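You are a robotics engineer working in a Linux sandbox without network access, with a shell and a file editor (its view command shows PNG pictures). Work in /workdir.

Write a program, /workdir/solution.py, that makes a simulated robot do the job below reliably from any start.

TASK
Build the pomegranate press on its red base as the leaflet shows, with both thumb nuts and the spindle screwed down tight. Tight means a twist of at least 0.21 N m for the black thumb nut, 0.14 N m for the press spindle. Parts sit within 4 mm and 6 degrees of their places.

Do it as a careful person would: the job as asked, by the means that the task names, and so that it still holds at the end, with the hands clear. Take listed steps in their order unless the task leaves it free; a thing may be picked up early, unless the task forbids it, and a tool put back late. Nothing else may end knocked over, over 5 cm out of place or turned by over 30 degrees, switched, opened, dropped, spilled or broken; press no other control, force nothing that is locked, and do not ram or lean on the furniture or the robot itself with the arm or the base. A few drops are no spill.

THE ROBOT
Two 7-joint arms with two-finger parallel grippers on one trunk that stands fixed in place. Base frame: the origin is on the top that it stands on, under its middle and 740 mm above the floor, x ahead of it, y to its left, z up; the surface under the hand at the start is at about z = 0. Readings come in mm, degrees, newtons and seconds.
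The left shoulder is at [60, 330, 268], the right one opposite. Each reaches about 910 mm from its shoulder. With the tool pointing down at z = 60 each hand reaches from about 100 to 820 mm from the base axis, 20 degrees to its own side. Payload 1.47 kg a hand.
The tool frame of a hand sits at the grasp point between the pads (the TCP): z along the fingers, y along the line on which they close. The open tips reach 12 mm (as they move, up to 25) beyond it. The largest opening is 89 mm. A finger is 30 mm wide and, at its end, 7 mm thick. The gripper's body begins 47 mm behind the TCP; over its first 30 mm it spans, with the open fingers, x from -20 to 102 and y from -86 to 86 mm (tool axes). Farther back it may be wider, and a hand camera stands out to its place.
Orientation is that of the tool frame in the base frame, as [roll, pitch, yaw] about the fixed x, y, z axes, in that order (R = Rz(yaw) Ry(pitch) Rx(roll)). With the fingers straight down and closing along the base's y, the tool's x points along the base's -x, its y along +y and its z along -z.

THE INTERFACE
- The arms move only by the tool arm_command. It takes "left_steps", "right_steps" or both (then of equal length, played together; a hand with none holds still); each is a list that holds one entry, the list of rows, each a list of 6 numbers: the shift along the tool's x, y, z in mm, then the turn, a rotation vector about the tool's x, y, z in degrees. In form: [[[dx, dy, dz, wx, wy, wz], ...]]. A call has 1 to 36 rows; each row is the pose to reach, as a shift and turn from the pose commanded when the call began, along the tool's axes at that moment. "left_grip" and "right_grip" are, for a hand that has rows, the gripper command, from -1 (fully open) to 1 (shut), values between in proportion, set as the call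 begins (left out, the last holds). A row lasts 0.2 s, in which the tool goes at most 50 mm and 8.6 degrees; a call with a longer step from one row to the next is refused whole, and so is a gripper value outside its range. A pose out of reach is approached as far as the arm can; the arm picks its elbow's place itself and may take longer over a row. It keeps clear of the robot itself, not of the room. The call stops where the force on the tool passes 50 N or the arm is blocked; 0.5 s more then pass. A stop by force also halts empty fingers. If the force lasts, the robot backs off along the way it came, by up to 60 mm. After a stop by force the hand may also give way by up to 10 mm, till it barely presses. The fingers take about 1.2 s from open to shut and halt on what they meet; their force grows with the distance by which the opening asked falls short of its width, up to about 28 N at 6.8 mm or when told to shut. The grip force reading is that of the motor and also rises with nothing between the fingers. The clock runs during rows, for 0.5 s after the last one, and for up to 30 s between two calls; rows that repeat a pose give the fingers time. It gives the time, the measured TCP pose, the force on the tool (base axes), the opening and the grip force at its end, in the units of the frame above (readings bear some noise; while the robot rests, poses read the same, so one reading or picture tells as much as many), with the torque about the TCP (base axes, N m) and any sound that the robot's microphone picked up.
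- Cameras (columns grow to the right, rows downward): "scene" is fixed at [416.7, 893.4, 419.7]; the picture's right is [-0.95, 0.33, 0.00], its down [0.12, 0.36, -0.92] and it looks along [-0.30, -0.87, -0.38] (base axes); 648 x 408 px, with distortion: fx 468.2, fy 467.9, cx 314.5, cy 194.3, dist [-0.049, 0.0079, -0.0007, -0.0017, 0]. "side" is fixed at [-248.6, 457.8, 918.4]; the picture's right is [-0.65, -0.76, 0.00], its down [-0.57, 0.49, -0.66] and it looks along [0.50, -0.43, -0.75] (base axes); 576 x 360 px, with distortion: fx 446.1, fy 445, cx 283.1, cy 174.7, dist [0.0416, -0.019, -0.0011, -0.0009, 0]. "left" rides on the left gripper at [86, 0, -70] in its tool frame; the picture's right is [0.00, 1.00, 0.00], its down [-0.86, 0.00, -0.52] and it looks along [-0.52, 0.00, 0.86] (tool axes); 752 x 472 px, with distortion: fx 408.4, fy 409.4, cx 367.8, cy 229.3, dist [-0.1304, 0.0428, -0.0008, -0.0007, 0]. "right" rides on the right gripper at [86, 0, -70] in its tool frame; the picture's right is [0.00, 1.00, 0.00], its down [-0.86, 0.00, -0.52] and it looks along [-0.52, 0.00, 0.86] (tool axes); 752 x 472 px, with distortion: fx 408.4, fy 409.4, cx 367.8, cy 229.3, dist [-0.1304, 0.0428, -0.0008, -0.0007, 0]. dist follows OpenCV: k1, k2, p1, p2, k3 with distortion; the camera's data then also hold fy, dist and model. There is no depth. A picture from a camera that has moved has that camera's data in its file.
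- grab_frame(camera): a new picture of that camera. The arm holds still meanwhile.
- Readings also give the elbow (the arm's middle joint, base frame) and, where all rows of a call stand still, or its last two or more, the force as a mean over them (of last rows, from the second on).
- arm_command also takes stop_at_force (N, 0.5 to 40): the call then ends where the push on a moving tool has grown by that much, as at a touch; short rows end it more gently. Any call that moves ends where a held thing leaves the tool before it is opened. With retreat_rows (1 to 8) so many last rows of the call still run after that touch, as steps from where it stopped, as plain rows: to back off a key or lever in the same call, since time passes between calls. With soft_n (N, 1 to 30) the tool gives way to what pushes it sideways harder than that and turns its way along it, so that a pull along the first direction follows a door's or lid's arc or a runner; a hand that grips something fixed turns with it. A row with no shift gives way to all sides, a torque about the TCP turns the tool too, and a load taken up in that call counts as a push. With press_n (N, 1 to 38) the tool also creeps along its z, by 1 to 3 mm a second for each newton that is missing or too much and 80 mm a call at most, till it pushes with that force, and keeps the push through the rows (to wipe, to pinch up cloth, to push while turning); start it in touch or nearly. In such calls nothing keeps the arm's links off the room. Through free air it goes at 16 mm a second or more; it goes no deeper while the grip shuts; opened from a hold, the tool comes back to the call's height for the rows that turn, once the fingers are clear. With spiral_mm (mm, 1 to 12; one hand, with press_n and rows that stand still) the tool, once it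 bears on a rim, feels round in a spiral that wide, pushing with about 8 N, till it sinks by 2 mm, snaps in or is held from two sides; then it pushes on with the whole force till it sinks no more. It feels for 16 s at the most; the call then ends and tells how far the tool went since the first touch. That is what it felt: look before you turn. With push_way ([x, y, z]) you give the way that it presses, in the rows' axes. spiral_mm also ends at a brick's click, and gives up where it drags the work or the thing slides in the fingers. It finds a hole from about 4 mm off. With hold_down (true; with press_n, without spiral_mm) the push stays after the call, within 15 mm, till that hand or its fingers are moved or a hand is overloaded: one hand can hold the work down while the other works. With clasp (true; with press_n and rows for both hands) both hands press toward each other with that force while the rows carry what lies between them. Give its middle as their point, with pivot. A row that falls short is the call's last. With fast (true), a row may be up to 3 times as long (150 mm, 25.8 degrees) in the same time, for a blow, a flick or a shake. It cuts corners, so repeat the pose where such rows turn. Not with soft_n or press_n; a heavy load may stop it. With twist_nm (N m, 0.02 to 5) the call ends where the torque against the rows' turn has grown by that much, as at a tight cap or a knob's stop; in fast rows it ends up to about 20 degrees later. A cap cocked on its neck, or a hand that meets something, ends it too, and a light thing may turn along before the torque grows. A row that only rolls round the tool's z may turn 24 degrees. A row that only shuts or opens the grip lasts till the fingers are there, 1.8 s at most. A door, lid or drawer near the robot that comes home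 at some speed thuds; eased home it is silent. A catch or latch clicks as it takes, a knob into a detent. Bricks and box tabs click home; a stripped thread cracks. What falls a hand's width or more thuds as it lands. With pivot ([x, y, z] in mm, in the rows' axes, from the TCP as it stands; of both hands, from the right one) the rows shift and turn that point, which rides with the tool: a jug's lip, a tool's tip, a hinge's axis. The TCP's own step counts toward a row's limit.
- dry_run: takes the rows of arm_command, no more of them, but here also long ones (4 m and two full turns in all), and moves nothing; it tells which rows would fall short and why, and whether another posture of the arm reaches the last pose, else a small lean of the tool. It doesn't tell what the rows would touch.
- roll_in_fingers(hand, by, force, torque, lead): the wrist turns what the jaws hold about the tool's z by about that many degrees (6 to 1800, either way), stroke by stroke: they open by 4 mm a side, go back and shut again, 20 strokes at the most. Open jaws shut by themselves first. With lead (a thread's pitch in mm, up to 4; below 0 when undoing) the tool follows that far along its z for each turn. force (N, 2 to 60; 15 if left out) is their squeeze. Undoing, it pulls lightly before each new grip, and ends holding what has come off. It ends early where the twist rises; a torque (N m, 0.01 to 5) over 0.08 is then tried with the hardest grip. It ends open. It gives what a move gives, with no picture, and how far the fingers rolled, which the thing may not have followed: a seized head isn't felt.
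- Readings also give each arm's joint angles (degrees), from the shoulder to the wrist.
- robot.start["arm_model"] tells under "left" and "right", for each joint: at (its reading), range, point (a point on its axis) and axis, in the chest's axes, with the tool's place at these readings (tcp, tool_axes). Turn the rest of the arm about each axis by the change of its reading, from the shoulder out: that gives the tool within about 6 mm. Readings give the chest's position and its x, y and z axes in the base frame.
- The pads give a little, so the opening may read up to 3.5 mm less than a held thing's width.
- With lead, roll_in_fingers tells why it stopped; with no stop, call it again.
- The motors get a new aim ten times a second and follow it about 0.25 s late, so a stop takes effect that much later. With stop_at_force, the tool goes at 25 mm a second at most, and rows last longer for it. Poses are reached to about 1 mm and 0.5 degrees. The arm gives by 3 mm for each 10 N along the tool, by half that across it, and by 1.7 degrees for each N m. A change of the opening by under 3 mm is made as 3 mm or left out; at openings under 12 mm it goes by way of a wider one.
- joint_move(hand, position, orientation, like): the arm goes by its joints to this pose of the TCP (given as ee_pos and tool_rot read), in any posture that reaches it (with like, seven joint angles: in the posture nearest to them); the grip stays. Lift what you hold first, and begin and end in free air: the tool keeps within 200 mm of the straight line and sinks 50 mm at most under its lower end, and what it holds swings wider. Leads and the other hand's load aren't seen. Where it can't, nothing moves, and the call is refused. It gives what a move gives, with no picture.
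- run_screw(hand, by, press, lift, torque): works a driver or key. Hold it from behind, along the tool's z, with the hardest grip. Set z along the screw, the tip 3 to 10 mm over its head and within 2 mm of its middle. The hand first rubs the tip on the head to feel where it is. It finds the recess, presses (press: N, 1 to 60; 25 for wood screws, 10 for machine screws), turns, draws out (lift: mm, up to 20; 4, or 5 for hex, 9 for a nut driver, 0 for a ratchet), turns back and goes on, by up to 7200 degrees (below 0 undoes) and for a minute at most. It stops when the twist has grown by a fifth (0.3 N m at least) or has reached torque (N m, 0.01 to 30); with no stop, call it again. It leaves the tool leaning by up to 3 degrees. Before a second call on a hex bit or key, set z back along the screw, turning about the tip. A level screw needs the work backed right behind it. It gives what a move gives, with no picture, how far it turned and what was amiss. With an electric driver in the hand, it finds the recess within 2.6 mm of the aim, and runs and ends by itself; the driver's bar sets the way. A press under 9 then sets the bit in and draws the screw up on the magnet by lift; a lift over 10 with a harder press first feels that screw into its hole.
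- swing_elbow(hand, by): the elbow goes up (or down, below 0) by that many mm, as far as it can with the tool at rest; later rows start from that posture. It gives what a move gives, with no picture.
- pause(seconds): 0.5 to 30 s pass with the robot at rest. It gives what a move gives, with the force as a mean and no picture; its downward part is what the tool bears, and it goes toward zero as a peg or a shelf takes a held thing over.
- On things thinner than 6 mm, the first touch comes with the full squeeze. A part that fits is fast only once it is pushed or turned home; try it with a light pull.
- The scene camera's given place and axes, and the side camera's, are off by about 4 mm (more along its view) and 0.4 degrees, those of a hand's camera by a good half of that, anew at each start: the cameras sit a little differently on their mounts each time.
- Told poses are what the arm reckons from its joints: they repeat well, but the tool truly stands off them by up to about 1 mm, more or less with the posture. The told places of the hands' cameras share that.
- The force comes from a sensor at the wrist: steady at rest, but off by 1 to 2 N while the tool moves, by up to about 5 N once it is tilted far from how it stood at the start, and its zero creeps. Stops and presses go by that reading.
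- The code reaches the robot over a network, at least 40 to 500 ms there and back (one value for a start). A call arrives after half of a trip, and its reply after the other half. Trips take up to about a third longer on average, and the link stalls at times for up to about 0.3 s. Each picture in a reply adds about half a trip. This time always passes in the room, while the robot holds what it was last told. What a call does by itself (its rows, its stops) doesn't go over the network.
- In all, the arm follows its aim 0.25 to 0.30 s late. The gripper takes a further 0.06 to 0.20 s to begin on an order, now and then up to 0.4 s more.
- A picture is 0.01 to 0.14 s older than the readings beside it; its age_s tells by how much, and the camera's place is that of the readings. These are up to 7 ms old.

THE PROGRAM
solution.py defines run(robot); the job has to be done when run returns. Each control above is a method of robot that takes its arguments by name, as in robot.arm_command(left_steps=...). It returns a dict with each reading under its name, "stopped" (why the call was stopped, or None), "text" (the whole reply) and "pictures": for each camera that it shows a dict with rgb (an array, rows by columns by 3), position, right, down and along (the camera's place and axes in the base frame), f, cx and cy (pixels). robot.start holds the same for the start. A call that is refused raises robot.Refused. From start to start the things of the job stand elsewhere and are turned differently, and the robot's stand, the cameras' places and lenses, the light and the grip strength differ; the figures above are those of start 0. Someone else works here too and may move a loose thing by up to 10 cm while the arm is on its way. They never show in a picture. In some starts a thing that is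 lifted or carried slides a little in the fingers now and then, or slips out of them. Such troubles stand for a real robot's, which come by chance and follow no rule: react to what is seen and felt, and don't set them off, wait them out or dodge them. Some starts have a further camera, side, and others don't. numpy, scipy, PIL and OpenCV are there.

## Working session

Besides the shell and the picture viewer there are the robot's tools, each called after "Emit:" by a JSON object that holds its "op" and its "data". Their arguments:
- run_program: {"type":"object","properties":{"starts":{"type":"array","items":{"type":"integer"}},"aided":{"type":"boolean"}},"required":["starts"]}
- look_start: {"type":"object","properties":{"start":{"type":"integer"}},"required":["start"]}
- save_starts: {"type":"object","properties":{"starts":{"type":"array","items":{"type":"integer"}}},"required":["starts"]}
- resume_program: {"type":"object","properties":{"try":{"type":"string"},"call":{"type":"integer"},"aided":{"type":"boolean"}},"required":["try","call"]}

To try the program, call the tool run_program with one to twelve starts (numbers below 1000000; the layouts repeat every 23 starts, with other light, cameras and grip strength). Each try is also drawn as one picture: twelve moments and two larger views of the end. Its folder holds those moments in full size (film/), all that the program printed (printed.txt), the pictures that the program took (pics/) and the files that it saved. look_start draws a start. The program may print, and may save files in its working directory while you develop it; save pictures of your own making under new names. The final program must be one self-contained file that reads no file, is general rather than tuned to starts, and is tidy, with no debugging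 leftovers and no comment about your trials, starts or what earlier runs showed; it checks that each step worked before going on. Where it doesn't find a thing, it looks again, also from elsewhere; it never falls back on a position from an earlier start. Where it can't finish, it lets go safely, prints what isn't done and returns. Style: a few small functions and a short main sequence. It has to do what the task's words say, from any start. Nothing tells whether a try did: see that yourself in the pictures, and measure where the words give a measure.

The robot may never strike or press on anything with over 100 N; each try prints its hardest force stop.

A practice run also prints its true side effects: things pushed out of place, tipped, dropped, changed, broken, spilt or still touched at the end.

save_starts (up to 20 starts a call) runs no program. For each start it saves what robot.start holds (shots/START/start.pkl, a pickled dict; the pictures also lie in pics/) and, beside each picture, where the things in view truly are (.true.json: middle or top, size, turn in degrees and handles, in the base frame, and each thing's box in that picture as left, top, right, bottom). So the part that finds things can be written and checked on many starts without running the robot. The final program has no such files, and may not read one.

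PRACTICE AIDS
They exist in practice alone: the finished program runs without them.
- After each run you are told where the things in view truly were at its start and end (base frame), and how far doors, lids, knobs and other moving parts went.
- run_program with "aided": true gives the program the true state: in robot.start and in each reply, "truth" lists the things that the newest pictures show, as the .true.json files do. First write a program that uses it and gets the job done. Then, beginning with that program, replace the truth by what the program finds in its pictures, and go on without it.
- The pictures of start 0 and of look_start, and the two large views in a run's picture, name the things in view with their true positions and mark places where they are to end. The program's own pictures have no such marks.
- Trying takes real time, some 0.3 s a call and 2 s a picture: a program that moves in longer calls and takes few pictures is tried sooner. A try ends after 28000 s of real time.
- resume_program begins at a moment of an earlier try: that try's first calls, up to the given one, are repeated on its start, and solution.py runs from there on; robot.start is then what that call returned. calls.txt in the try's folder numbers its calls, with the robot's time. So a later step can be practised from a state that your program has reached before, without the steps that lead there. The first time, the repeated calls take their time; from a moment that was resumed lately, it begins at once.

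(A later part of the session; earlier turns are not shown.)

```bash
cd /workdir; ls; wc -l src/*.py; cat src/a_geometry.py src/b_parts.py
```

```text
__pycache__
dev
log.pkl
pics
runs
shots
solution.py
src
src_019
src_025
src_027
start0
tmp
trace.txt
  187 src/a_geometry.py
  141 src/b_parts.py
  135 src/c_vision.py
  177 src/d_search.py
  177 src/e_arm.py
  166 src/f_bench.py
  468 src/g_job.py
 1451 total
"""Builds the pomegranate press on its base, part by part, guided by the two hand cameras.

Lengths are in mm and angles in degrees. A pose is a 4 x 4 matrix in the robot's base frame.
A part's own frame lies in the middle of its underside, with x along its length and z up.
"""
from contextlib import suppress
from dataclasses import dataclass, field, replace
from functools import cached_property
from itertools import islice, product

import cv2
import numpy as np
from numpy.linalg import inv, norm
from scipy.spatial.transform import Rotation


class Trouble(Exception):
    """A step did not work out."""


# ---------------------------------------------------------------- poses

def pose(x=0, y=0, z=0, roll=0, pitch=0, yaw=0):
    T = np.eye(4)
    T[:3, :3] = Rotation.from_euler('xyz', [roll, pitch, yaw], degrees=True).as_matrix()
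    T[:3, 3] = x, y, z
    return T


def from_row(row):
    """The pose given by a shift and a rotation vector."""
    T = pose(*row[:3])
    T[:3, :3] = Rotation.from_rotvec(row[3:], degrees=True).as_matrix()
    return T


def to_row(T):
    return np.r_[T[:3, 3], Rotation.from_matrix(T[:3, :3]).as_rotvec(degrees=True)]


def between(A, B, share):
    return A @ from_row(share * to_row(inv(A) @ B))


def apply(T, points):
    return points @ T[:3, :3].T + T[:3, 3]


def wrap(angle):
    return (angle + 180) % 360 - 180


def heading(T):
    return np.degrees(np.arctan2(-T[0, 1], T[1, 1]))


def tilt(T):
    return np.degrees(np.arccos(T[2, 2].clip(-1, 1)))


def is_level(T):
    """Whether a thing stands on one end or lies flat on its side."""
    return abs(wrap(4 * tilt(T))) < 2


def direction(angle):
    return np.array([np.cos(np.radians(angle)), np.sin(np.radians(angle))])


def apart(A, B):
    """The distance between two poses as seen from above."""
    return norm(A[:2, 3] - B[:2, 3])


def raised(T, by):
    return pose(z=by) @ T


def at_height(T, z):
    return raised(T, z - T[2, 3])


def pointing_down(x, y, z, yaw, lean=0):
    """A hand pose; a lean of 25 makes its camera look straight down."""
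    return pose(x, y, z, 0, lean, yaw) @ pose(pitch=180)


# ---------------------------------------------------------------- shapes

def circle(x, radius, z):
    """Edge points, each as a place and a direction."""
    a = np.linspace(0, 2 * np.pi, int(16 + 2 * radius), endpoint=False)
    return np.c_[x + radius * np.cos(a), radius * np.sin(a), z + 0 * a, -np.sin(a), np.cos(a), 0 * a]


def segment(start, end, spacing=2.5):
    way = np.subtract(end, start)
    n = int(norm(way) / spacing) + 1
    return np.c_[start + np.outer((np.arange(n) + .5) / n, way), np.tile(way / norm(way), (n, 1))]


def rectangle(a, b, z):
    corners = [(a, b, z), (-a, b, z), (-a, -b, z), (a, -b, z)]
    return np.vstack([segment(corners[i - 1], corners[i]) for i in range(4)])


def rounded(edges, eye, middle, rounding):
    """Grows a solid's top and bottom edges by their rounding; rounded ones show only in its silhouette."""
    outward = np.cross(edges[:, 3:], eye - edges[:, :3])
    outward *= (np.sign((outward * np.cross(edges[:, 3:], (0, 0, 1))).sum(1)) / norm(outward, axis=1))[:, None]
    edges[:, :3] += rounding * outward
    return edges[rounding * outward[:, 2] * (edges[:, 2] - middle) >= 0]


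def flanks(eye, x, radius, low, high):
    """The two straight sides of an upright cylinder as seen from the eye."""
    toward = np.arctan2(eye[1], eye[0] - x)
    spread = np.arccos(radius / max(radius, np.hypot(eye[1], eye[0] - x)))
    feet = [(x + radius * np.cos(a), radius * np.sin(a)) for a in (toward - spread, toward + spread)]
    return np.vstack([segment((*foot, low), (*foot, high)) for foot in feet])


def sight_lines(points, eye, reach):
    """Samples on the way from each point to the eye, closer together near the point."""
    way = eye - points
    share = np.linspace(0, 1, 60) ** 2 * reach / norm(way, axis=1)[:, None]
    return points[:, None] + way[:, None] * np.minimum(share, 1)[..., None]


@dataclass(eq=False)
class Shape:
    name: str
    colour: str
    patch: tuple                                    # radius and height of a ring that shows this colour
    stands_at: float                                # height of its underside at the start
    cylinders: list = field(default_factory=list)   # x, radius, low, high, rounding
    slabs: list = field(default_factory=list)       # half length, half width, low, high, rounding
    rims: list = field(default_factory=list)        # x, radius, z
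    bore: float = 0                                 # the inner radius of a cup whose floor can be seen
    sides: str = ''                                 # the colour of its sides, where that is another

    @property
    def height(self):
        return max(solid[3] for solid in self.cylinders + self.slabs)

    @property
    def flip(self):
        return pose(z=self.height, pitch=180)

    @cached_property
    def corners(self):
        """Points on all its top and bottom edges."""
        edges = [circle(x, radius, z) for x, radius, *ends, _ in self.cylinders for z in ends]
        return np.vstack(edges + [rectangle(a, b, z) for a, b, *ends, _ in self.slabs for z in ends])[:, :3]

    def lying(self, attitude):
        """The pose in which it rests on the table in this attitude, with its middle over the origin."""
        T = attitude @ pose(z=-self.height / 2)
        return raised(T, -apply(T, self.corners)[:, 2].min())

    def contains(self, points, skin=.2):
        x, y, z = np.moveaxis(points, -1, 0)
        inside = np.zeros(x.shape, bool)
        for at, radius, low, high, r in self.cylinders:
            inside |= np.max([np.hypot(x - at, y) - radius, low - z, z - high], 0) < -skin - .3 * r
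        for a, b, low, high, r in self.slabs:
            inside |= np.max([abs(x) - a, abs(y) - b, low - z, z - high], 0) < -skin - .3 * r
        return inside

    def outline(self, eye):
        """The edge points that face the eye, which is given in the shape's own frame."""
        edges = [circle(x, radius, z) for x, radius, z in self.rims
                 if (eye[2] - z if z else -eye[2]) > norm(eye[:2] - (x, 0)) / 8]
        for x, radius, low, high, r in self.cylinders:
            edges += [rounded(circle(x, radius - r, z), eye, (low + high) / 2, r) for z in (low + r, high - r)]
            edges += [flanks(eye, x, radius, low + r, high - r)]
        for a, b, low, high, r in self.slabs:
            edges += [rounded(rectangle(a - r, b - r, z), eye, (low + high) / 2, r) for z in (low + r, high - r)]
            if abs(eye[2]) < norm(eye[:2]) / 2.5:
                edges += [segment((x, y, low + r), (x, y, high - r), 1.5) for x in (-a, a) for y in (r - b, b - r)]
        edges = np.vstack(edges)
        edges = edges[~self.contains(sight_lines(edges[:, :3], eye, 70)).any(1)]
        if self.bore and eye[2] > self.height:
            floor = circle(0, self.bore, 1)
            at_mouth = floor[:, :2] + (eye[:2] - floor[:, :2]) * self.height / eye[2]
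            edges = np.vstack([edges, floor[norm(at_mouth, axis=1) < self.bore - 1]])
        return edges


# Ranges of redness, blueness and lightness, as logarithms relative to the table's wood.
COLOURS = {'red': ((0, .15, -3), (3, .7, 1)), 'brass': ((-.4, -3, -2), (.4, -.2, 2)),
           'black': ((-.45, .17, -2), (-.08, .55, -.15)), 'grey': ((-.45, .15, -1.6), (-.08, .55, .3)),
           'white': ((-.45, .15, -.6), (-.08, .55, 2)), 'brown': ((-.12, .05, -1.5), (.3, .35, -.1)),
           'steel': ((-.45, .12, -2), (-.05, .55, 2))}

ROD, ROD_TOP = 78, 194
BASE = Shape('base', 'red', (44, 20), 0, [(x, 3.85, 20, 191, .1) for x in (-ROD, ROD)], [(105, 57.5, 0, 20, 3)],
             [(x, 3, ROD_TOP) for x in (-ROD, ROD)])
ROD_END = Shape('rod', 'grey', (2, ROD_TOP), 0, [(0, 3.85, 165, 191, .1)], [], [(0, 3, ROD_TOP)])
BEAKER = Shape('juice beaker', 'grey', (15, 52), 0, [(0, 27.9, 1.6, 52, 0)], [], [(0, 26.4, 52)], 26.4, 'steel')
BLACK = Shape('black spacer', 'black', (7, 66), 9, [(0, 10.85, 0, 65.8, .2)], [], [(0, 4.5, 66)])
BRASS = Shape('brass spacer', 'brass', (6.2, 78), 9, [(0, 7.9, 0, 78, 0)], [], [(0, 4.45, 78)])
BRIDGE = Shape('funnel bridge', 'white', (28, 10), 13, [(0, 34.95, 0, 10, 0)], [(91.8, 13.75, .5, 8.8, 0)],
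               [(0, 21.75, 10), (-ROD, 5, 8.8), (ROD, 5, 8.8)])
SPOUT = Shape('drip spout', 'white', (15, 44), 12, [(0, 29.9, 27, 44, 0), (0, 20.8, 15, 27, 0), (0, 5.2, 0, 15, 0)], [],
              [(0, 27.75, 44), (0, 3.9, 0)])
BASKET = Shape('seed basket', 'red', (15, 50), 0, [(0, 25.85, 1.6, 50, 0)], [], [(0, 24.2, 50)], sides='steel')
PLUNGER = Shape('plunger', 'brown', (11, 34), 0, [(0, 22.4, 1.6, 7, 0), (0, 12.35, 7, 34, 0)], [], [(0, 9.3, 34)])
CROSSBAR = Shape('crossbar', 'brass', (9, 14.5), 14, [], [(91.9, 13.9, 0, 14, 0)],
                 [(0, 12.45, 14.5), (0, 5.55, 14.5), (-ROD, 4.85, 14), (ROD, 4.85, 14)], sides='red')
NUT = Shape('thumb nut', 'black', (8, 18), 0, [(0, 15.1, -1, 17.3, 3.2)], [], [(0, 13.1, 18), (0, 13.8, 0), (0, 4.7, 0)])
SPINDLE = Shape('spindle', 'black', (4, 67), 12, [(0, 4.95, 1, 29, 1.4), (0, 10.45, 27, 32, 0), (0, 6.95, 34, 49, 0)],
                [(27.8, 7.83, 49, 66.75, 3.8)])
CROWN = Shape('mill crown', 'white', (15, 50), 0, [(0, 27, 0, 50, 3)], [], [(0, 3.5, 50)])
BARS = (BRIDGE, CROSSBAR)
REVERSIBLE = (BLACK, BRASS, *BARS)


@dataclass(eq=False)
class Thing:
    shape: Shape
    pose: np.ndarray
    stray: bool = False             # whether it had to be searched for

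    @property
    def middle(self):
        return self.pose @ pose(z=self.shape.height / 2)


@dataclass(eq=False)
class Step:
    shape: Shape
    along: float                    # its place along the base
    entry: float                    # height of its underside as it meets what it goes onto or into
    seat: float                     # height of its underside in the end
    grip_height: float
    width: float
    onto: Shape = None              # what it is centred on by sight, unless it hides that from the camera
    leans: tuple = (0, -15, -30)    # leans of the hand to choose from
    yaws: tuple = ()                # turns of the hand on the part to choose from; any if empty
    shifts: tuple = (0,)            # places along the part to choose from for the grip
    play: float = 16                # how much wider than the part the fingers open for it
    pitch: float = 0                # of its thread
    torque: float = 0               # N m

    @property
    def rest(self):
        """The height of its underside when it has been set down, before any turning."""
        return self.seat + self.pitch * THREAD_TURN / 360


THREAD_TURN = 2100                  # about how far the nuts and the spindle turn from first touch to tight
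BAR_LEANS = (0, -6, -12, -18)
RING_YAWS = tuple(end + side * off for end in (0, 180) for side in (-1, 1) for off in (20, 25, 30, 35))
STEPS = [
    Step(BEAKER, 0, 30, 20, 36, 56, BASE),
    *(Step(BLACK, x, ROD_TOP, 20, 54, 22, ROD_END, leans=(-38,)) for x in (-ROD, ROD)),
    Step(BRIDGE, 0, ROD_TOP, 85, 7, 70, BASE, leans=BAR_LEANS, yaws=RING_YAWS),
    Step(SPOUT, 0, 95, 69, 40, 60, BRIDGE),
    Step(BASKET, 0, 113, 99, 36, 52, SPOUT),
    Step(PLUNGER, 0, 149, 131, 31.5, 25, BASKET),
    *(Step(BRASS, x, ROD_TOP, 94, 66, 16, ROD_END) for x in (-ROD, ROD)),
    Step(CROSSBAR, 0, ROD_TOP, 172, 8, 28, leans=BAR_LEANS, yaws=(0, 180), shifts=(0, -20, 20, -36, 36), play=8),
    *(Step(NUT, x, ROD_TOP, 186, 14, 30, ROD_END, leans=(0, -6), pitch=1.25, torque=.38) for x in (-ROD, ROD)),
    Step(SPINDLE, 0, 186.5, 159, 59, 56, CROSSBAR, leans=(0, -6), yaws=(90, 270), pitch=1.5, torque=.32),
]


# ---------------------------------------------------------------- the gripper

CAMERA = pose(86, 0, -70, pitch=-31.13) @ pose(yaw=90)
WRIST = pose(z=-270)


def fingertip(opening):
    """How far the fingertips reach beyond the TCP."""
    return np.sqrt(55 ** 2 - (opening / 2 - 9) ** 2) - 30


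def finger_boxes(opening):
    """Boxes in the tool frame, each as the low and high ends of x, y and z."""
    a, t = opening / 2, fingertip(opening)
    one = np.array([(-15, 15, a, a + 7, t - 11, t), (-15, 15, a, a + 14, t - 40, t - 11),
                    (-15, 15, a, a + 26, t - 60, t - 35), (-15, 15, 0, .8 * a + 53, t - 85, t - 60)])
    return np.vstack([one, one[:, [0, 1, 3, 2, 4, 5]] * [1, 1, -1, -1, 1, 1]])


def finger_edges(opening):
    t, edges = fingertip(opening), []
    for side in (-1, 1):
        pad, back, knuckle = (side * (opening / 2 + d) for d in (.16, 7.05, 13.83))
        edges += [segment((15.39, pad + 2.5 * side, t - 1.67), (15.39, back - .7 * side, t - 1.67), .8),
                  segment((12, pad, t - .52), (-11, pad, t - .52), 1.5),
                  segment((15.39, back, t - 3), (15.39, back, t - 16), 1.1),
                  segment((-15.08, pad, t - 4), (-15.08, pad, t - 32), 1.8),
                  segment((7.61, knuckle, t - 16), (7.61, knuckle, t - 32), 1.6)]
    return np.vstack(edges)


def pads(opening):
    """The middle of the gripping faces, in the tool frame."""
    return pose(z=fingertip(opening) - 10)


def hand_boxes(opening):
    body = [(-21, 30, -50, 50, -82, -47), (-37, 37, -50, 50, -150, -82), (-56, -33, -16, 16, -118, -82),
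            (74, 110, -16, 16, -101, -65), (30, 92, -10, 10, -117, -101), (-45, 45, -45, 45, -310, -150)]
    return np.vstack([finger_boxes(opening), body])


def post(x, y, radius, low, high):
    """Points on an upright cylinder."""
    rings = [circle(x, radius, z)[::3, :3] + (0, y, 0) for z in np.arange(high, low, -np.clip(radius / 3, 8, 20))]
    return np.vstack(rings + [(x, y, high)])


def surface(thing):
    posts = [post(x, 0, radius, low, high) for x, radius, low, high, _ in thing.shape.cylinders]
    slabs = [rectangle(a, b, high)[::3, :3] for a, b, _, high, _ in thing.shape.slabs]
    return apply(thing.pose, np.vstack(posts + slabs))


def clearance(T, boxes, obstacles):
    """The distance from boxes at pose T to the nearest obstacle point, up to 20 mm; below 0 if they overlap."""
    points = apply(inv(T), obstacles)
    points = points[((points > boxes[:, ::2].min(0) - 20) & (points < boxes[:, 1::2].max(0) + 20)).all(1), None]
    outside = np.maximum(boxes[:, ::2] - points, points - boxes[:, 1::2])
    return (norm(outside.clip(0), axis=2) + outside.max(2).clip(None, 0)).min(initial=20)
```

```bash
cd /workdir; cat src/c_vision.py src/d_search.py
```

```text
# ---------------------------------------------------------------- vision

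SEEN = .38      # the share of a thing's edges that must show for it to count as there
SURE = .48      # the same where it may lie anyhow
CELL = 1.25
TABLE_X, TABLE_Y = np.arange(-80, 620, CELL), np.arange(-520, 640, CELL)


def carried(T, edges):
    return np.c_[apply(T, edges[:, :3]), edges[:, 3:] @ T[:3, :3].T]


class View:
    """A picture from a hand camera."""

    def __init__(self, picture, hand, mount, opening):
        self.lens, self.hand, self.wood = picture, hand, None
        self.camera = hand @ mount
        self.eye = self.camera[:3, 3]
        self.image = cv2.GaussianBlur(picture['rgb'].astype(np.float32), (0, 0), .7)
        self.free = np.pad(np.ones(np.subtract(self.image.shape[:2], 8), np.uint8), 4)
        for box in finger_boxes(opening) if opening else ():
            corners = np.array(np.meshgrid(*box.reshape(3, 2))).reshape(3, -1).T
            cv2.fillConvexPoly(self.free, cv2.convexHull(self.pixels(apply(hand, corners)).astype(np.int32)), 0)

    def pixels(self, points):
        local = apply(inv(self.camera), points)
        x, y = np.moveaxis(local[..., :2] / np.maximum(local[..., 2:], 1), -1, 0)
        k1, k2, p1, p2, k3 = self.lens['dist']
        r = np.minimum(x * x + y * y, 3)
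        bend = 1 + r * (k1 + r * (k2 + r * k3))
        u = x * bend + 2 * p1 * x * y + p2 * (r + 2 * x * x)
        v = y * bend + 2 * p2 * x * y + p1 * (r + 2 * y * y)
        return np.stack([self.lens['f'] * u + self.lens['cx'], self.lens['fy'] * v + self.lens['cy']], -1).clip(-1e4, 1e4)

    def edge_pixels(self, edges):
        """Where edge points show in the picture, and the way across the edge there."""
        at = self.pixels(edges[..., :3])
        across = (self.pixels(edges[..., :3] + .1 * edges[..., 3:]) - at)[..., ::-1] * (1, -1)
        return at, across / (norm(across, axis=-1, keepdims=True) + 1e-9)

    def shows(self, points):
        return sample(self.free, self.pixels(points), cv2.INTER_NEAREST) > 0

    def table_colour(self):
        points = np.mgrid[100:420:8, -400:450:8, 0:1].reshape(3, -1).T
        return np.median(sample(self.image, self.pixels(points[self.shows(points)])), 0) + 2

    def tones(self, image):
        """Redness, blueness and lightness of colours from this picture."""
        return cv2.transform(cv2.log((image + 2) / self.wood), np.array([(1., -1, 0), (0, -1, 1), (0, 1, 0)]))

    def tones_at(self, points, hiding=()):
        """The tones where these points show; NaN where they are out of view or one of the things shows."""
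        at, free = self.pixels(points), self.free.copy()
        for thing in hiding:
            cv2.fillConvexPoly(free, cv2.convexHull(self.pixels(apply(thing.pose, thing.shape.corners)).astype(int)), 0)
        tones = self.tones(sample(cv2.GaussianBlur(self.image, (0, 0), 2), at, cv2.INTER_LINEAR))
        return np.where(sample(free, at, cv2.INTER_NEAREST)[..., None], tones, np.nan)

    def nearest_edges(self, at, across, reach):
        """For each pixel, the offset of the best edge across it, and how distinct that edge is (0 to 1)."""
        steps = np.arange(-reach - 1, reach + 1.01, .25)
        line = at[:, None] + steps[:, None] * across[:, None]
        along = across[:, None, ::-1] * (1, -1)
        before, middle, after = (sample(self.image, line + k * along) for k in (-1, 0, 1))
        profile = (before + middle + after) / 3
        slope = norm(profile[:, 4:] - profile[:, :-4], axis=2)
        peak = (slope[:, 1:-1] >= slope[:, 2:]) & (slope[:, 1:-1] > slope[:, :-2])
        k = np.argmax(peak * slope[:, 1:-1] * np.exp(-(steps[3:-3] / reach) ** 2), 1)
        i = np.arange(len(k))
        left, top, right = slope[i, k], slope[i, k + 1], slope[i, k + 2]
        offset = steps[k + 3] + .125 * (left - right) / np.minimum(left - 2 * top + right, -1e-6)
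        askew = norm((after - before)[i, k + 3], axis=1)
        return offset.clip(-reach, reach), peak[i, k] * top ** 2 / (top ** 2 + askew ** 2 + 16)


def sample(image, at, method=cv2.INTER_CUBIC):
    rows = at.astype(np.float32).reshape(len(at), -1, 2)
    chunks = [cv2.remap(image, rows[i:i + 30000], None, method) for i in range(0, len(rows), 30000)]
    return np.concatenate(chunks).reshape(at.shape[:-1] + image.shape[2:])


def has_colour(tones, colour):
    low, high = COLOURS[colour]
    return ((low <= tones) & (tones <= high)).all(-1)


def seen_edges(view, shape, T, others=()):
    """The edges of a shape at pose T that neither the fingers nor the other things hide."""
    edges = shape.outline(apply(inv(T), view.eye))
    points = apply(T, edges[:, :3])
    seen = view.shows(points)
    lines = sight_lines(points, view.eye, 300)
    for other in others:
        seen &= ~other.shape.contains(apply(inv(other.pose), lines), -.5).any(1)
    return edges[seen]


def fit(views, edges_of, guess, spread, reaches):
    """Moves a pose until its edges lie on those in the pictures.

    spread tells how far the guess may be off, as a shift and turn along its own axes.
    Returns the pose and the share of the edges that the pictures bear out.
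    """
    T, prior = guess, np.diag(1 / np.square(spread))
    for reach in reaches:
        found = []
        for view in views:
            edges = edges_of(view, T)
            if len(edges):
                at, across = view.edge_pixels(carried(T, edges))
                slopes = [((view.pixels(apply(T @ from_row(d / 1000), edges[:, :3])) - at) * across).sum(1) * 1000
                          for d in np.eye(6)]
                found.append(np.column_stack([*view.nearest_edges(at, across, reach), *slopes]))
        if sum(map(len, found)) < 15:
            return guess, 0
        found = np.vstack(found)
        offset, strength, J, step = found[:, 0], found[:, 1], found[:, 2:], np.zeros(6)
        for _ in range(6):
            weight = strength / (1 + ((offset - J @ step) * 4 / reach) ** 2)
            step = np.linalg.solve(J.T @ (J * weight[:, None]) + prior,
                                   J.T @ (weight * offset) - prior @ to_row(inv(guess) @ T))
        T = T @ from_row(step)
    return T, np.mean(strength * (abs(offset - J @ step) < 1.2))


def camera_mount(picture, opening):
    """The camera's true place on the hand, from where the open fingers show."""
    view = View(picture, np.eye(4), CAMERA, 0)
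    edges = carried(inv(CAMERA), finger_edges(opening))
    T, _ = fit([view], lambda *_: edges, CAMERA, (3, 3, 3, .3, .3, .3), (25, 20, 12, 8, 4, 2, 2))
    return CAMERA @ inv(T) @ CAMERA


def edge_directions(image, blur):
    """The doubled angle of the edge at each pixel, as a vector that is about 1 long on clear edges."""
    x, y = cv2.Sobel(image, -1, 1, 0, scale=.125), cv2.Sobel(image, -1, 0, 1, scale=.125)
    xx, yy, xy = (cv2.GaussianBlur(cv2.transform(a, np.ones((1, 3))), (0, 0), blur) for a in (x * x, y * y, x * y))
    return np.dstack([xx - yy, 2 * xy]) / (xx + yy + 12 / blur)[..., None]


def doubled(across):
    x, y = np.moveaxis(across, -1, 0)
    return np.stack([x * x - y * y, 2 * x * y], -1)


def correlate(plane, edges, weights):
    """The weighted mean of a map over the given edge points, for every place that they can be shifted to."""
    cells = np.round(edges[:, 1::-1] / CELL).astype(int)
    half = abs(cells).max()
    kernel = np.zeros((2 * half + 1,) * 2)
    np.add.at(kernel, tuple((cells + half).T), weights / len(edges))
    return cv2.filter2D(np.float32(plane), -1, kernel)


def map_from_above(views, shape):
    """Edge directions and the shape's colour over the table, at the height of the shape's top face."""
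    x, y = (axis.reshape(-1, 8).mean(1) for axis in (TABLE_X, TABLE_Y))
    grid = np.dstack(np.broadcast_arrays(x, y[:, None], shape.stands_at + shape.patch[1]))
    total = 0
    for view in views:
        at = cv2.resize(np.float32(view.pixels(grid)), None, fx=8, fy=8)
        seen, image = sample(view.free, at, cv2.INTER_NEAREST), sample(view.image, at, cv2.INTER_LINEAR)
        coloured = has_colour(view.tones(image), shape.colour)
        total = total + np.dstack([edge_directions(image, .7), coloured, seen]) * seen[..., None]
    return total[..., :2] / (total[..., 3:] + .01), total[..., 2] / (total[..., 3] + .01)


def match_from_above(views, shape):
    """For each place on the table, how well the shape's top face matches the pictures there, and at which yaw."""
    directions, coloured = map_from_above(views, shape)
    top = shape.outline(np.array([0, .1, 1e4]))
    top = top[abs(top[:, 2] - shape.patch[1]) < 5]
    best, best_yaw = np.zeros((2, *coloured.shape), np.float32)
    for yaw in np.arange(-180, 0, 200 / shape.slabs[0][0] if shape.slabs else 180):
        edges = carried(pose(yaw=yaw), top)
        score = sum(correlate(directions[..., i], edges, -doubled(edges[:, 3:5])[:, i]) for i in (0, 1))
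        best_yaw[score > best] = yaw
        best = np.maximum(best, score)
    within = correlate(coloured, circle(0, *shape.patch), 1)
    around = correlate(coloured, circle(0, norm(top[:, :2], axis=1).max() + 8, 0), 1)
    return best * np.minimum(within / .6, 1) * (1 - around / 2), best_yaw


def find(views, shape, how_many, known):
    """Up to so many things of this shape that stand upright somewhere clear of the known ones."""
    score, yaw = match_from_above(views, shape)
    found, tried = [], [thing.pose for thing in known]
    while len(found) < how_many:
        for T in tried:
            score[np.hypot(TABLE_X - T[0, 3], TABLE_Y[:, None] - T[1, 3]) < 24] = 0
        row, column = np.unravel_index(score.argmax(), score.shape)
        if score[row, column] < .45:
            break
        tried.append(pose(TABLE_X[column], TABLE_Y[row], shape.stands_at, yaw=yaw[row, column]))
        T, quality = fit_resting(views, shape, tried[-1], known)
        if quality > SEEN:
            found.append(Thing(shape, T))
    return found


def changed_spots(views, earlier, shape, known):
    """The places that look different from earlier, those of the shape's colour first."""
    x, y = np.mgrid[30:560:5, -420:560:5]
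    share = 0
    for z in 12, 35:
        grid = np.dstack(np.broadcast_arrays(x, y, z))
        before = np.array([np.zeros(grid.shape), *(view.tones_at(grid) for view in earlier)])
        now = np.array([view.tones_at(grid, known) for view in views])
        gaps = np.fmin.reduce(norm((now[:, None] - before) * (1, 1, .25), axis=4), 1)
        votes = (gaps > .13) * (.5 + .5 * has_colour(now, shape.sides or shape.colour))
        share = np.maximum(share, votes.sum(0) / (np.isfinite(gaps).sum(0) + .5))
    score = cv2.GaussianBlur(share ** 2, (0, 0), np.ptp(shape.corners, axis=0).max() / 25)
    while score.max() > .06:
        spot = x.flat[score.argmax()], y.flat[score.argmax()]
        score[np.hypot(x - spot[0], y - spot[1]) < 45] = 0
        yield pose(*spot)


def attitudes(shape):
    """Ways that a dropped part may lie, in groups that are tipped alike."""
    tips, yaws = ((0, 12, 24), range(0, 360, 6)) if shape in BARS else (range(0, 181, 15), range(0, 360, 12))
    for tip in tips:
        spins = range(0, 180, 45) if shape.slabs and tip % 180 else (0,)
        yield [pose(pitch=tip, yaw=yaw) @ pose(yaw=spin) for spin in spins
               for yaw in (yaws if tip % 180 or shape.slabs else (0,))]


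def likely_poses(views, shape, spot):
    """The poses near a spot in which the shape's outline matches the pictures best, two for each tilt."""
    shifts = np.mgrid[-33:34:3, -33:34:3, 0:21:10].reshape(3, -1).T
    middle = (*spot[:2, 3], 20)
    maps = [np.dstack([edge_directions(view.image, 2), has_colour(view.tones(view.image), shape.sides or shape.colour)])
            * view.free[..., None] for view in views]
    offsets = [(view.pixels(middle + shifts) - view.pixels(np.array(middle)))[:, None] for view in views]

    def match(attitude):
        T, score = pose(*spot[:2, 3]) @ shape.lying(attitude), 0
        for view, image, offset in zip(views, maps, offsets):
            edges = shape.outline(apply(inv(T), view.eye))
            at, across = view.edge_pixels(carried(T, edges[::len(edges) // 50 + 1]))
            on, within = (sample(image, offset + p, cv2.INTER_NEAREST) for p in (at, .75 * at + .25 * at.mean(0)))
            score += (on[..., :2] * doubled(across)).sum(2).mean(1) * (1 + within[..., 2].mean(1))
        return score.max(), pose(*shifts[score.argmax()]) @ T

    return [T for group in attitudes(shape) for _, T in sorted(map(match, group), key=lambda m: -m[0])[:2]]


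def fit_dropped(views, shape, spot, others):
    """The pose of a part that lies anyhow near a spot. In doubt, it is level."""
    def fits(guesses):
        return [fit_shape(views, shape, T, (4, 4, 4, tip, tip, 6), others, (reach, 4, 3, 2, 2, 1.5))
                for T in guesses for tip in ((6, .01) if is_level(T) else (6,)) for reach in (3, 7)]

    def merit(fitted):
        T, quality = fitted
        top = [view.tones_at(apply(T, circle(0, *shape.patch)[None, :, :3])) for view in views]
        wrong_way_up = tilt(T) < 30 and shape.sides and has_colour(np.array(top), shape.colour).mean() < .3
        sunk = apply(T, shape.corners)[:, 2].min() < -4
        edges = sum(len(seen_edges(view, shape, T, others)) for view in views)
        return (quality - SEEN + .04 * is_level(T) - .2 * (wrong_way_up or sunk)) * edges

    best = max(fits([spot, spot @ shape.flip, *likely_poses(views, shape, spot @ pose(z=shape.height / 2))]), key=merit)
    T, quality = max([best, *fits(raised(best[0], up) for up in (-5, 4, 8, 12))], key=merit)
    return T @ shape.flip if shape in REVERSIBLE and tilt(T) > 90 else T, quality


def fit_shape(views, shape, guess, spread, others, reaches=(8, 5, 3, 2, 1.5)):
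    """Like fit, with the spread along level axes."""
    level = pose(*guess[:3, 3], yaw=heading(guess))
    local = inv(level) @ guess
    T, quality = fit(views, lambda view, T: carried(local, seen_edges(view, shape, T @ local, others)), level, spread,
                     reaches)
    return T @ local, quality


def fit_resting(views, shape, guess, others):
    """The pose of a thing that may have been shifted or turned, but not tipped."""
    return fit_shape(views, shape, guess, (3, 3, .7, .01, .01, 3 if shape.slabs or tilt(guess) > 1 else .01), others)


def fit_placed(views, shape, guess, others):
    """The pose of an upright thing whose height is known."""
    return fit_shape(views, shape, guess, (2, 2, .02, .002, .002, .7 if shape.slabs else .002), others)


def fit_held(view, shape, guess, grip):
    """The pose of a held part, which may have slid between the pads or swivelled about the line joining them."""
    local = inv(grip) @ guess

    def refine(start, swivel=3.):
        spread = (2, .5, 2, .5, swivel, 3 if shape in (BRIDGE, SPINDLE) else .5)
        return fit([view], lambda _, T: carried(local, seen_edges(view, shape, T @ local)), start, spread,
                   (10, 6, 4, 3, 2, 2))

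    edges = carried(local, seen_edges(view, shape, guess))[::2]
    slips = [grip @ pose(x, 0, z, pitch=pitch, yaw=yaw) for yaw in ((-6, -3, 0, 3, 6) if shape is BRIDGE else (0,))
             for x in range(-6, 7, 3) for z in range(-6, 10, 3) for pitch in range(-36, 37, 3)]
    at, across = view.edge_pixels(np.array([carried(T, edges) for T in slips]))
    scores = (sample(edge_directions(view.image, 3), at) * doubled(across)).sum(2).mean(1)
    T, quality = refine(grip)
    for start in [raised(grip, -down) for down in (4, 7, 10)] + [slips[k] for k in np.argsort(-scores)[:5]]:
        other, its_quality = refine(start)
        if its_quality > quality + .1:
            T, quality = other, its_quality
    if shape not in BARS and abs(to_row(inv(grip) @ T)[4]) < 2:
        T[:3, :3] = grip[:3, :3]
        T, quality = refine(T, swivel=.02)
    return T @ local, quality
```

```bash
cd /workdir; cat src/e_arm.py src/f_bench.py
```

```text
# ---------------------------------------------------------------- the arms

PARKED = {'left': pointing_down(165, 715, 330, 165), 'right': pointing_down(400, -520, 330, 60)}
CLEAR_HEIGHT, CLEAR_RADIUS = 290, 490


class Arm:
    def __init__(self, robot, side):
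        self.robot, self.side, self.reading = robot, side, robot.start
        model, chest = robot.start['arm_model'][side], np.array(robot.start['chest position'])
        self.model_angles, self.model_tool = np.array(model['at']), np.array(model['tool_axes']).T
        self.model_points, self.model_tcp = model['point'] + chest, model['tcp'] + chest
        self.model_axes = model['axis'] / norm(model['axis'], axis=1)[:, None]
        self.shoulder, self.sense = self.model_points[0, :2], np.sign(self.model_axes[0, 2])
        self.aim, self.mount, self.wood, self.mishaps = self.pose, None, None, []

    def read(self, name):
        return self.reading[f'{self.side}_{name}']

    @property
    def pose(self):
        return pose(*self.read('ee_pos'), *self.read('tool_rot'))

    @property
    def wrist(self):
        """The last joint's angle; it grows as the hand screws something in."""
        return self.sense * self.read('joint angles')[6]

    @property
    def force(self):
        return np.array(self.read('contact_force'))

    def mishaps_near(self, T):
        return sum(apart(T, P) < 45 and abs(wrap(heading(T) - heading(P))) < 40 for P in self.mishaps)

    def polar(self, T):
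        x, y = T[:2, 3] - self.shoulder
        return np.hypot(x, y), np.degrees(np.arctan2(y, x))

    def forward(self, angles):
        """The tool's place and rotation, and a point on and the direction of each joint's axis."""
        R, shift, points, axes = np.eye(3), np.zeros(3), [], []
        turns = Rotation.from_rotvec(self.model_axes * (angles - self.model_angles)[:, None], degrees=True).as_matrix()
        for point, axis, turn in zip(self.model_points, self.model_axes, turns):
            points.append(R @ point + shift)
            axes.append(R @ axis)
            shift, R = R @ (point - turn @ point) + shift, R @ turn
        return R @ self.model_tcp + shift, R @ self.model_tool, np.array(points), np.array(axes)

    def angles_for(self, T):
        """Joint angles for a hand pose with the elbow straight up, or None."""
        bearing = self.polar(T @ WRIST)[1]
        angles = np.array([self.sense * bearing, -20, 0, 120, 0, 70, self.sense * wrap(bearing - heading(T) + 180)])
        for _ in range(25):
            tcp, R, points, axes = self.forward(angles)
            error = np.r_[(T[:3, 3] - tcp) / 300, Rotation.from_matrix(T[:3, :3] @ R.T).as_rotvec()]
            if norm(error) < 1e-3:
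                return np.r_[angles[:6], wrap(angles[6])]
            J = np.vstack([np.cross(axes, tcp - points).T / 300, axes.T]) * (1, 1, 0, 1, 1, 1, 1)
            step = np.degrees(J.T @ np.linalg.solve(J @ J.T + 1e-4 * np.eye(6), error))
            angles += step * min(1, 25 / abs(step).max())
        return None

    def slack(self, T):
        """How many degrees the joints have to spare at a hand pose; below 0 if it is out of reach."""
        q = self.angles_for(T)
        if q is None:
            return -99
        return min(4 * (181 - q[3]), q[3] - 25, 100 - abs(q[4]), q[5] - 12, 160 - q[5], 165 - abs(q[6]))

    def rows(self, path):
        return {f'{self.side}_steps': [[to_row(inv(self.aim) @ T).tolist() for T in path]]}

    def can_follow(self, path):
        return 'fall short' not in self.robot.dry_run(**self.rows(path[::-1 - len(path) // 36][::-1]))['text']

    def follow(self, path, **options):
        """Goes through the poses and tells whether it got to the last one."""
        for i in range(0, len(path), 36):
            try:
                self.reading = self.robot.arm_command(**self.rows(path[i:i + 36]), **options)
            except self.robot.Refused as refusal:
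                raise Trouble(f'a move was refused: {refusal}')
            self.aim = path[i:i + 36][-1]
            if self.reading['stopped'] or 'out of reach' in self.reading['text']:
                self.aim = self.pose
                return False
        return True

    def move(self, T, step=35, **options):
        start, row = self.aim, to_row(inv(self.aim) @ T)
        n = int(max(norm(row[:3]) / step, norm(row[3:]) / 8)) + 1
        arrived = self.follow([between(start, T, (k + 1) / n) for k in range(n)], **options)
        if "row's line" in (self.reading['stopped'] or '') and norm(row[:3]) > 2:
            self.aim = between(start, T, to_row(inv(start) @ self.pose)[:3] @ row[:3] / (row[:3] @ row[:3]))
        return arrived

    def roll(self, angle, step, **options):
        n = int(np.ceil(abs(angle) / step))
        return self.follow([self.aim @ pose(yaw=angle * (k + 1) / n) for k in range(n)], **options)

    def arcs(self, T):
        """Some ways round the shoulder to a hand pose that leans as the hand does now."""
        start, end = np.array([*self.polar(self.aim), self.aim[2, 3], 0]), np.array([*self.polar(T), T[2, 3], 0])
        twist = wrap(heading(T) - heading(self.aim)) - (end[1] - start[1])
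        angles = self.angles_for(T)
        end[3] = twist + 360 * round((self.wrist - (0 if angles is None else self.sense * angles[6]) - twist) / 360)
        middle = (start + end)[:3] / 2
        for stops in ([], [(*middle, 0)], [(*middle, end[3])], [(380, *start[1:]), (380, *end[1:])]):
            path = []
            for a, b in zip([start, *stops], [*stops, end]):
                radial, bearing, up, turn = np.subtract(b, a)
                n = int(max(abs(bearing + turn) / 8, norm([radial, np.radians(bearing) * max(a[0], b[0]), up]) / 35)) + 1
                for r, bearing, z, turn in np.linspace(a, b, n + 1)[1:]:
                    path.append(pose(yaw=bearing - start[1] + turn) @ self.aim)
                    path[-1][:3, 3] = *(self.shoulder + direction(bearing) * r), z
            yield path

    def swing(self, T, obstacles):
        """Goes round the shoulder to a hand pose, by the way that leaves most room."""
        if norm(self.aim[2, :3] - T[2, :3]) > .2:
            self.move(pointing_down(*self.aim[:3, 3], heading(self.aim)))
        boxes = hand_boxes(self.read('grip_width'))
        ways = sorted(self.arcs(T), key=lambda way: -min(min(self.slack(P), clearance(P, boxes, obstacles), 12)
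                                                         for P in way))
        return self.follow(next(filter(self.can_follow, ways), ways[0])) and self.move(T)

    def drawn_in(self, T):
        """A hand pose made so high and near the shoulder that a swing from there passes over everything."""
        radius, bearing = max(self.polar(T), self.polar(T @ WRIST))
        return pose(*direction(bearing) * min(0, CLEAR_RADIUS - radius), max(0, CLEAR_HEIGHT - T[2, 3])) @ T

    def is_at(self, T):
        return norm(to_row(inv(self.aim) @ T)) < 3

    def move_joints(self, T):
        angles = self.angles_for(T)
        like = {} if angles is None else {'like': np.r_[angles[:6], angles[6].clip(-170, 170)].tolist()}
        turn = Rotation.from_matrix(T[:3, :3]).as_euler('xyz', degrees=True)
        try:
            self.reading = self.robot.joint_move(hand=self.side, position=T[:3, 3].tolist(),
                                                 orientation=turn.tolist(), **like)
            self.aim = self.pose if self.reading['stopped'] else T
        except self.robot.Refused:
            self.swing(T, np.zeros((0, 3)))

    def jump(self, T):
        """Takes the empty hand from one pose high above the table to another."""
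        if self.is_at(T):
            return
        for go, P in (self.move, self.drawn_in(self.aim)), (self.move_joints, self.drawn_in(T)), (self.move, T):
            if not self.is_at(P):
                go(P)
            if norm(self.pose[:3, 3] - P[:3, 3]) > 15:
                raise Trouble(f'the {self.side} arm did not get where it was sent')

    def grip(self, opening):
        self.follow([self.aim], **{f'{self.side}_grip': float(np.clip(1 - 2 * opening / 89, -1, 1))})

    def settle(self):
        """In free air, draws the assumed aim toward where the hand has come to rest."""
        self.aim = between(self.aim, self.pose, .5)

    def look(self):
        """Lets the arm settle and takes a picture. The first must show the open fingers over the table."""
        self.reading = self.robot.pause(seconds=.5)
        self.settle()
        picture, opening = self.robot.grab_frame(camera=self.side)['pictures'][self.side], self.read('grip_width')
        if self.mount is None:
            self.mount = camera_mount(picture, opening)
        view = View(picture, self.pose, self.mount, opening)
        if self.wood is None:
            self.wood = view.table_colour()
        view.wood = self.wood
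        return view


# ---------------------------------------------------------------- the bench

SURVEY = {'right': [(220, 0, 150), (420, 0, 130), (230, -200, 150), (380, -300, 90)],
          'left': [(220, 130, 180), (420, 150, 180), (350, 370, 180)]}
SURVEY_SHIFTS = [(0, 0), (45, 40), (-30, -45)]
SEARCH_ORDER = [BRIDGE, CROSSBAR, SPOUT, BASKET, BLACK, BRASS, PLUNGER, NUT, SPINDLE, BEAKER]
ACROSS, ASLANT = (90, -90, 60, -60), (45, -45, 135, -135)
TRUNK = np.vstack([post(0, 0, 58, 0, 80), post(35, 0, 42, 0, 115), post(0, 0, 30, 0, 500)])


class Bench:
    """The two arms and what is known to stand on the table."""

    def __init__(self, robot):
        self.arms = [Arm(robot, 'right'), Arm(robot, 'left')]
        self.todo, self.base, self.built, self.loose = list(STEPS), None, [], []
        self.first_views, self.homes = None, []     # the first pictures, and the loose things as they showed there
        self.inspector = None                       # the arm that measured the press last
        self.leaflet_foot, self.leaflet_sides = 0, [-280, 260]

    def other(self, arm):
        return self.arms[arm is self.arms[0]]

    def use(self, arm):
        """Sends the other arm out of the way."""
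        self.other(arm).jump(PARKED[self.other(arm).side])

    def things(self):
        return [self.base, *self.built, *self.loose]

    def parts(self, shape):
        return [thing for thing in self.loose if thing.shape is shape]

    def needed(self, shape):
        return sum(step.shape is shape for step in self.todo)

    def seat(self, step):
        return self.base.pose @ pose(step.along, 0, step.seat)

    def obstacles(self, arm):
        """Points that this arm has to keep clear of."""
        leaflet = [(self.leaflet_foot + .72 * z, self.base.pose[1, 3] + aside, z + 5)
                   for z in range(0, 270, 15) for aside in np.linspace(*self.leaflet_sides, 28)]
        wall = [(self.leaflet_foot + 190, y, z) for y in range(-600, 700, 50) for z in range(50, 650, 50)]
        columns = [post(*arm.shoulder, 60, 0, 330), post(*self.other(arm).shoulder, 145, 0, 700)]
        return np.vstack([TRUNK, leaflet, wall, *columns, *map(surface, self.things())])

    def move_press(self, shift):
        for thing in [self.base, *self.built]:
            thing.pose = shift @ thing.pose

    def check_press(self, views):
        """Refines where the press is, by its crossbar once that is on, and tells whether it is still about there."""
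        mark = next((thing for thing in self.built if thing.shape is CROSSBAR), self.base)
        T, quality = fit_placed(views, mark.shape, mark.pose, [thing for thing in self.built if thing is not mark])
        if quality > SEEN:
            self.move_press(T @ inv(mark.pose))
        return quality > SEEN

    def find_press(self, views):
        found = find(views, BASE, 1, [])
        if not found:
            raise Trouble('the base is not in sight')
        poses = [pose(*found[0].pose[:2, 3], yaw=heading(found[0].pose) + yaw) for yaw in (0, 180)]
        self.base = self.base or Thing(BASE, poses[0])
        self.move_press(min(poses, key=lambda T: abs(wrap(heading(T) - heading(self.base.pose)))) @ inv(self.base.pose))

    def note_leaflet(self):
        """The leaflet leans back from behind the things beyond the base, and ends short of those off to its sides."""
        self.leaflet_foot = max(self.leaflet_foot, self.base.pose[0, 3] + 135)
        for thing in self.loose:
            far, aside = surface(thing)[:, 0].max(), (thing.middle - self.base.pose)[1, 3]
            if abs(aside) < 190:
                self.leaflet_foot = max(self.leaflet_foot, far + (2 if thing.stray else 20))
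            elif thing.stray and far > self.leaflet_foot + 20:
                side = int(aside > 0)
                self.leaflet_sides[side] = min(self.leaflet_sides[side], aside - 20 * np.sign(aside), key=abs)

    def survey(self, repeats):
        """Looks over the table, from other places when repeated, and finds the base and the upright parts."""
        dx, dy = SURVEY_SHIFTS[repeats % len(SURVEY_SHIFTS)]
        self.inspector, views = None, []
        for arm in self.arms[::-1]:
            self.use(arm)
            for x, y, yaw in SURVEY[arm.side]:
                arm.jump(pointing_down(x + dx, y + dy, 300, yaw, 25))
                views.append(arm.look())
        if not (self.base and self.check_press(views)):
            self.find_press(views)
        self.loose = [thing for thing in self.parts(CROWN) if fit_resting(views, CROWN, thing.pose, [])[1] > SEEN]
        for shape in filter(self.needed, SEARCH_ORDER):
            self.loose += find(views, shape, self.needed(shape), self.things())
        self.loose += find(views, CROWN, 2 - len(self.parts(CROWN)), self.things())
        self.note_leaflet()
        if not self.first_views:
            self.first_views, self.homes = views, [replace(thing) for thing in self.loose]
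        return views

    def unlike(self, shape):
        """The known things that a stray part of this shape cannot be."""
        return self.built + [thing for thing in self.loose if thing.shape not in (shape, CROWN)]

    def look_round(self, spot):
        """Pictures of a spot from up to three sides."""
        poses = [pointing_down(*spot[:2, 3], 300, yaw) @ pose(x=70) for yaw in range(0, 360, 30)]
        within_reach = {arm: [T for T in poses if arm.slack(T) > 5 and clearance(T, hand_boxes(89), obstacles) > 10]
                        for arm, obstacles in zip(self.arms, map(self.obstacles, self.arms))}
        arm, views = max(self.arms, key=lambda arm: len(within_reach[arm]) - arm.polar(spot)[0] / 100), []
        self.use(arm)
        for T in within_reach[arm][::(len(within_reach[arm]) + 2) // 3 or 1]:
            arm.jump(T)
            views.append(arm.look())
        return views

    def examine(self, shape, spots):
        """Looks closely at the spots until a part of this shape shows clearly, and notes how the likeliest one lies."""
        best, part = SURE, None
        for spot in spots:
            views = self.look_round(spot)
            T, quality = fit_dropped(views, shape, spot, [self.base, *self.unlike(shape)]) if views else (spot, 0)
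            if quality > best:
                best, part = quality, Thing(shape, T, stray=True)
            if best > SURE + .1:
                break
        if part:
            self.loose = [thing for thing in self.loose if apart(thing.middle, part.middle) > 20] + [part]
            self.note_leaflet()
        return part

    def seek(self, shape, views):
        """Unless all parts of this shape are where they began, finds one that has strayed, however it lies."""
        moved = [part for part in self.parts(shape)
                 if not any(home.shape is shape and apart(home.pose, part.pose) < 6 for home in self.homes)]
        if len(self.parts(shape)) - len(moved) < self.needed(shape):
            spots = (spot for spot in changed_spots(views, self.first_views, shape, self.unlike(shape))
                     if min(norm(spot[:2, 3]), *(arm.polar(spot)[0] for arm in self.arms)) > 75)
            if not self.examine(shape, [*(part.pose for part in moved), *islice(spots, 3)]):
                self.loose = [thing for thing in self.loose if thing not in moved]

    def bare_places(self, arm):
        """The places on the table itself that lie farthest from everything, the parts' tray and rest included."""
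        boards = [post(*home.pose[:2, 3], 70, 0, 10) for home in self.homes if home.shape.stands_at]
        points = np.vstack([self.obstacles(arm), *boards])[:, :2]
        places = [pose(x, y) for x in range(160, int(self.leaflet_foot), 40) for y in range(-240, 281, 40)]
        places = [place for place in places if self.other(arm).polar(place)[0] > 270]
        return sorted(places, key=lambda place: -norm(points - place[:2, 3], axis=1).min())[:3]

    def holders(self):
        """Points on the pegs and holders in which parts stood."""
        return np.vstack([np.zeros((0, 3))] + [surface(home).clip(None, (1e4, 1e4, 40)) for home in self.homes
                                               if home.shape.stands_at and home.shape not in BARS])

    def look_at_press(self, arm, yaws):
        self.use(arm)
        poses = [pointing_down(*self.base.pose[:2, 3], 300, heading(self.base.pose) + yaw, 8) for yaw in yaws]
        arm.jump(max(poses, key=lambda T: min(arm.slack(T), 10)))
        return arm.look()

    def inspect(self, arm):
        """Measures the press with the hand that is to work on it."""
        self.use(arm)
        if self.inspector is not arm and not self.check_press([self.look_at_press(arm, ACROSS)]):
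            raise Trouble('the press is not where it was')
        self.inspector = arm
```

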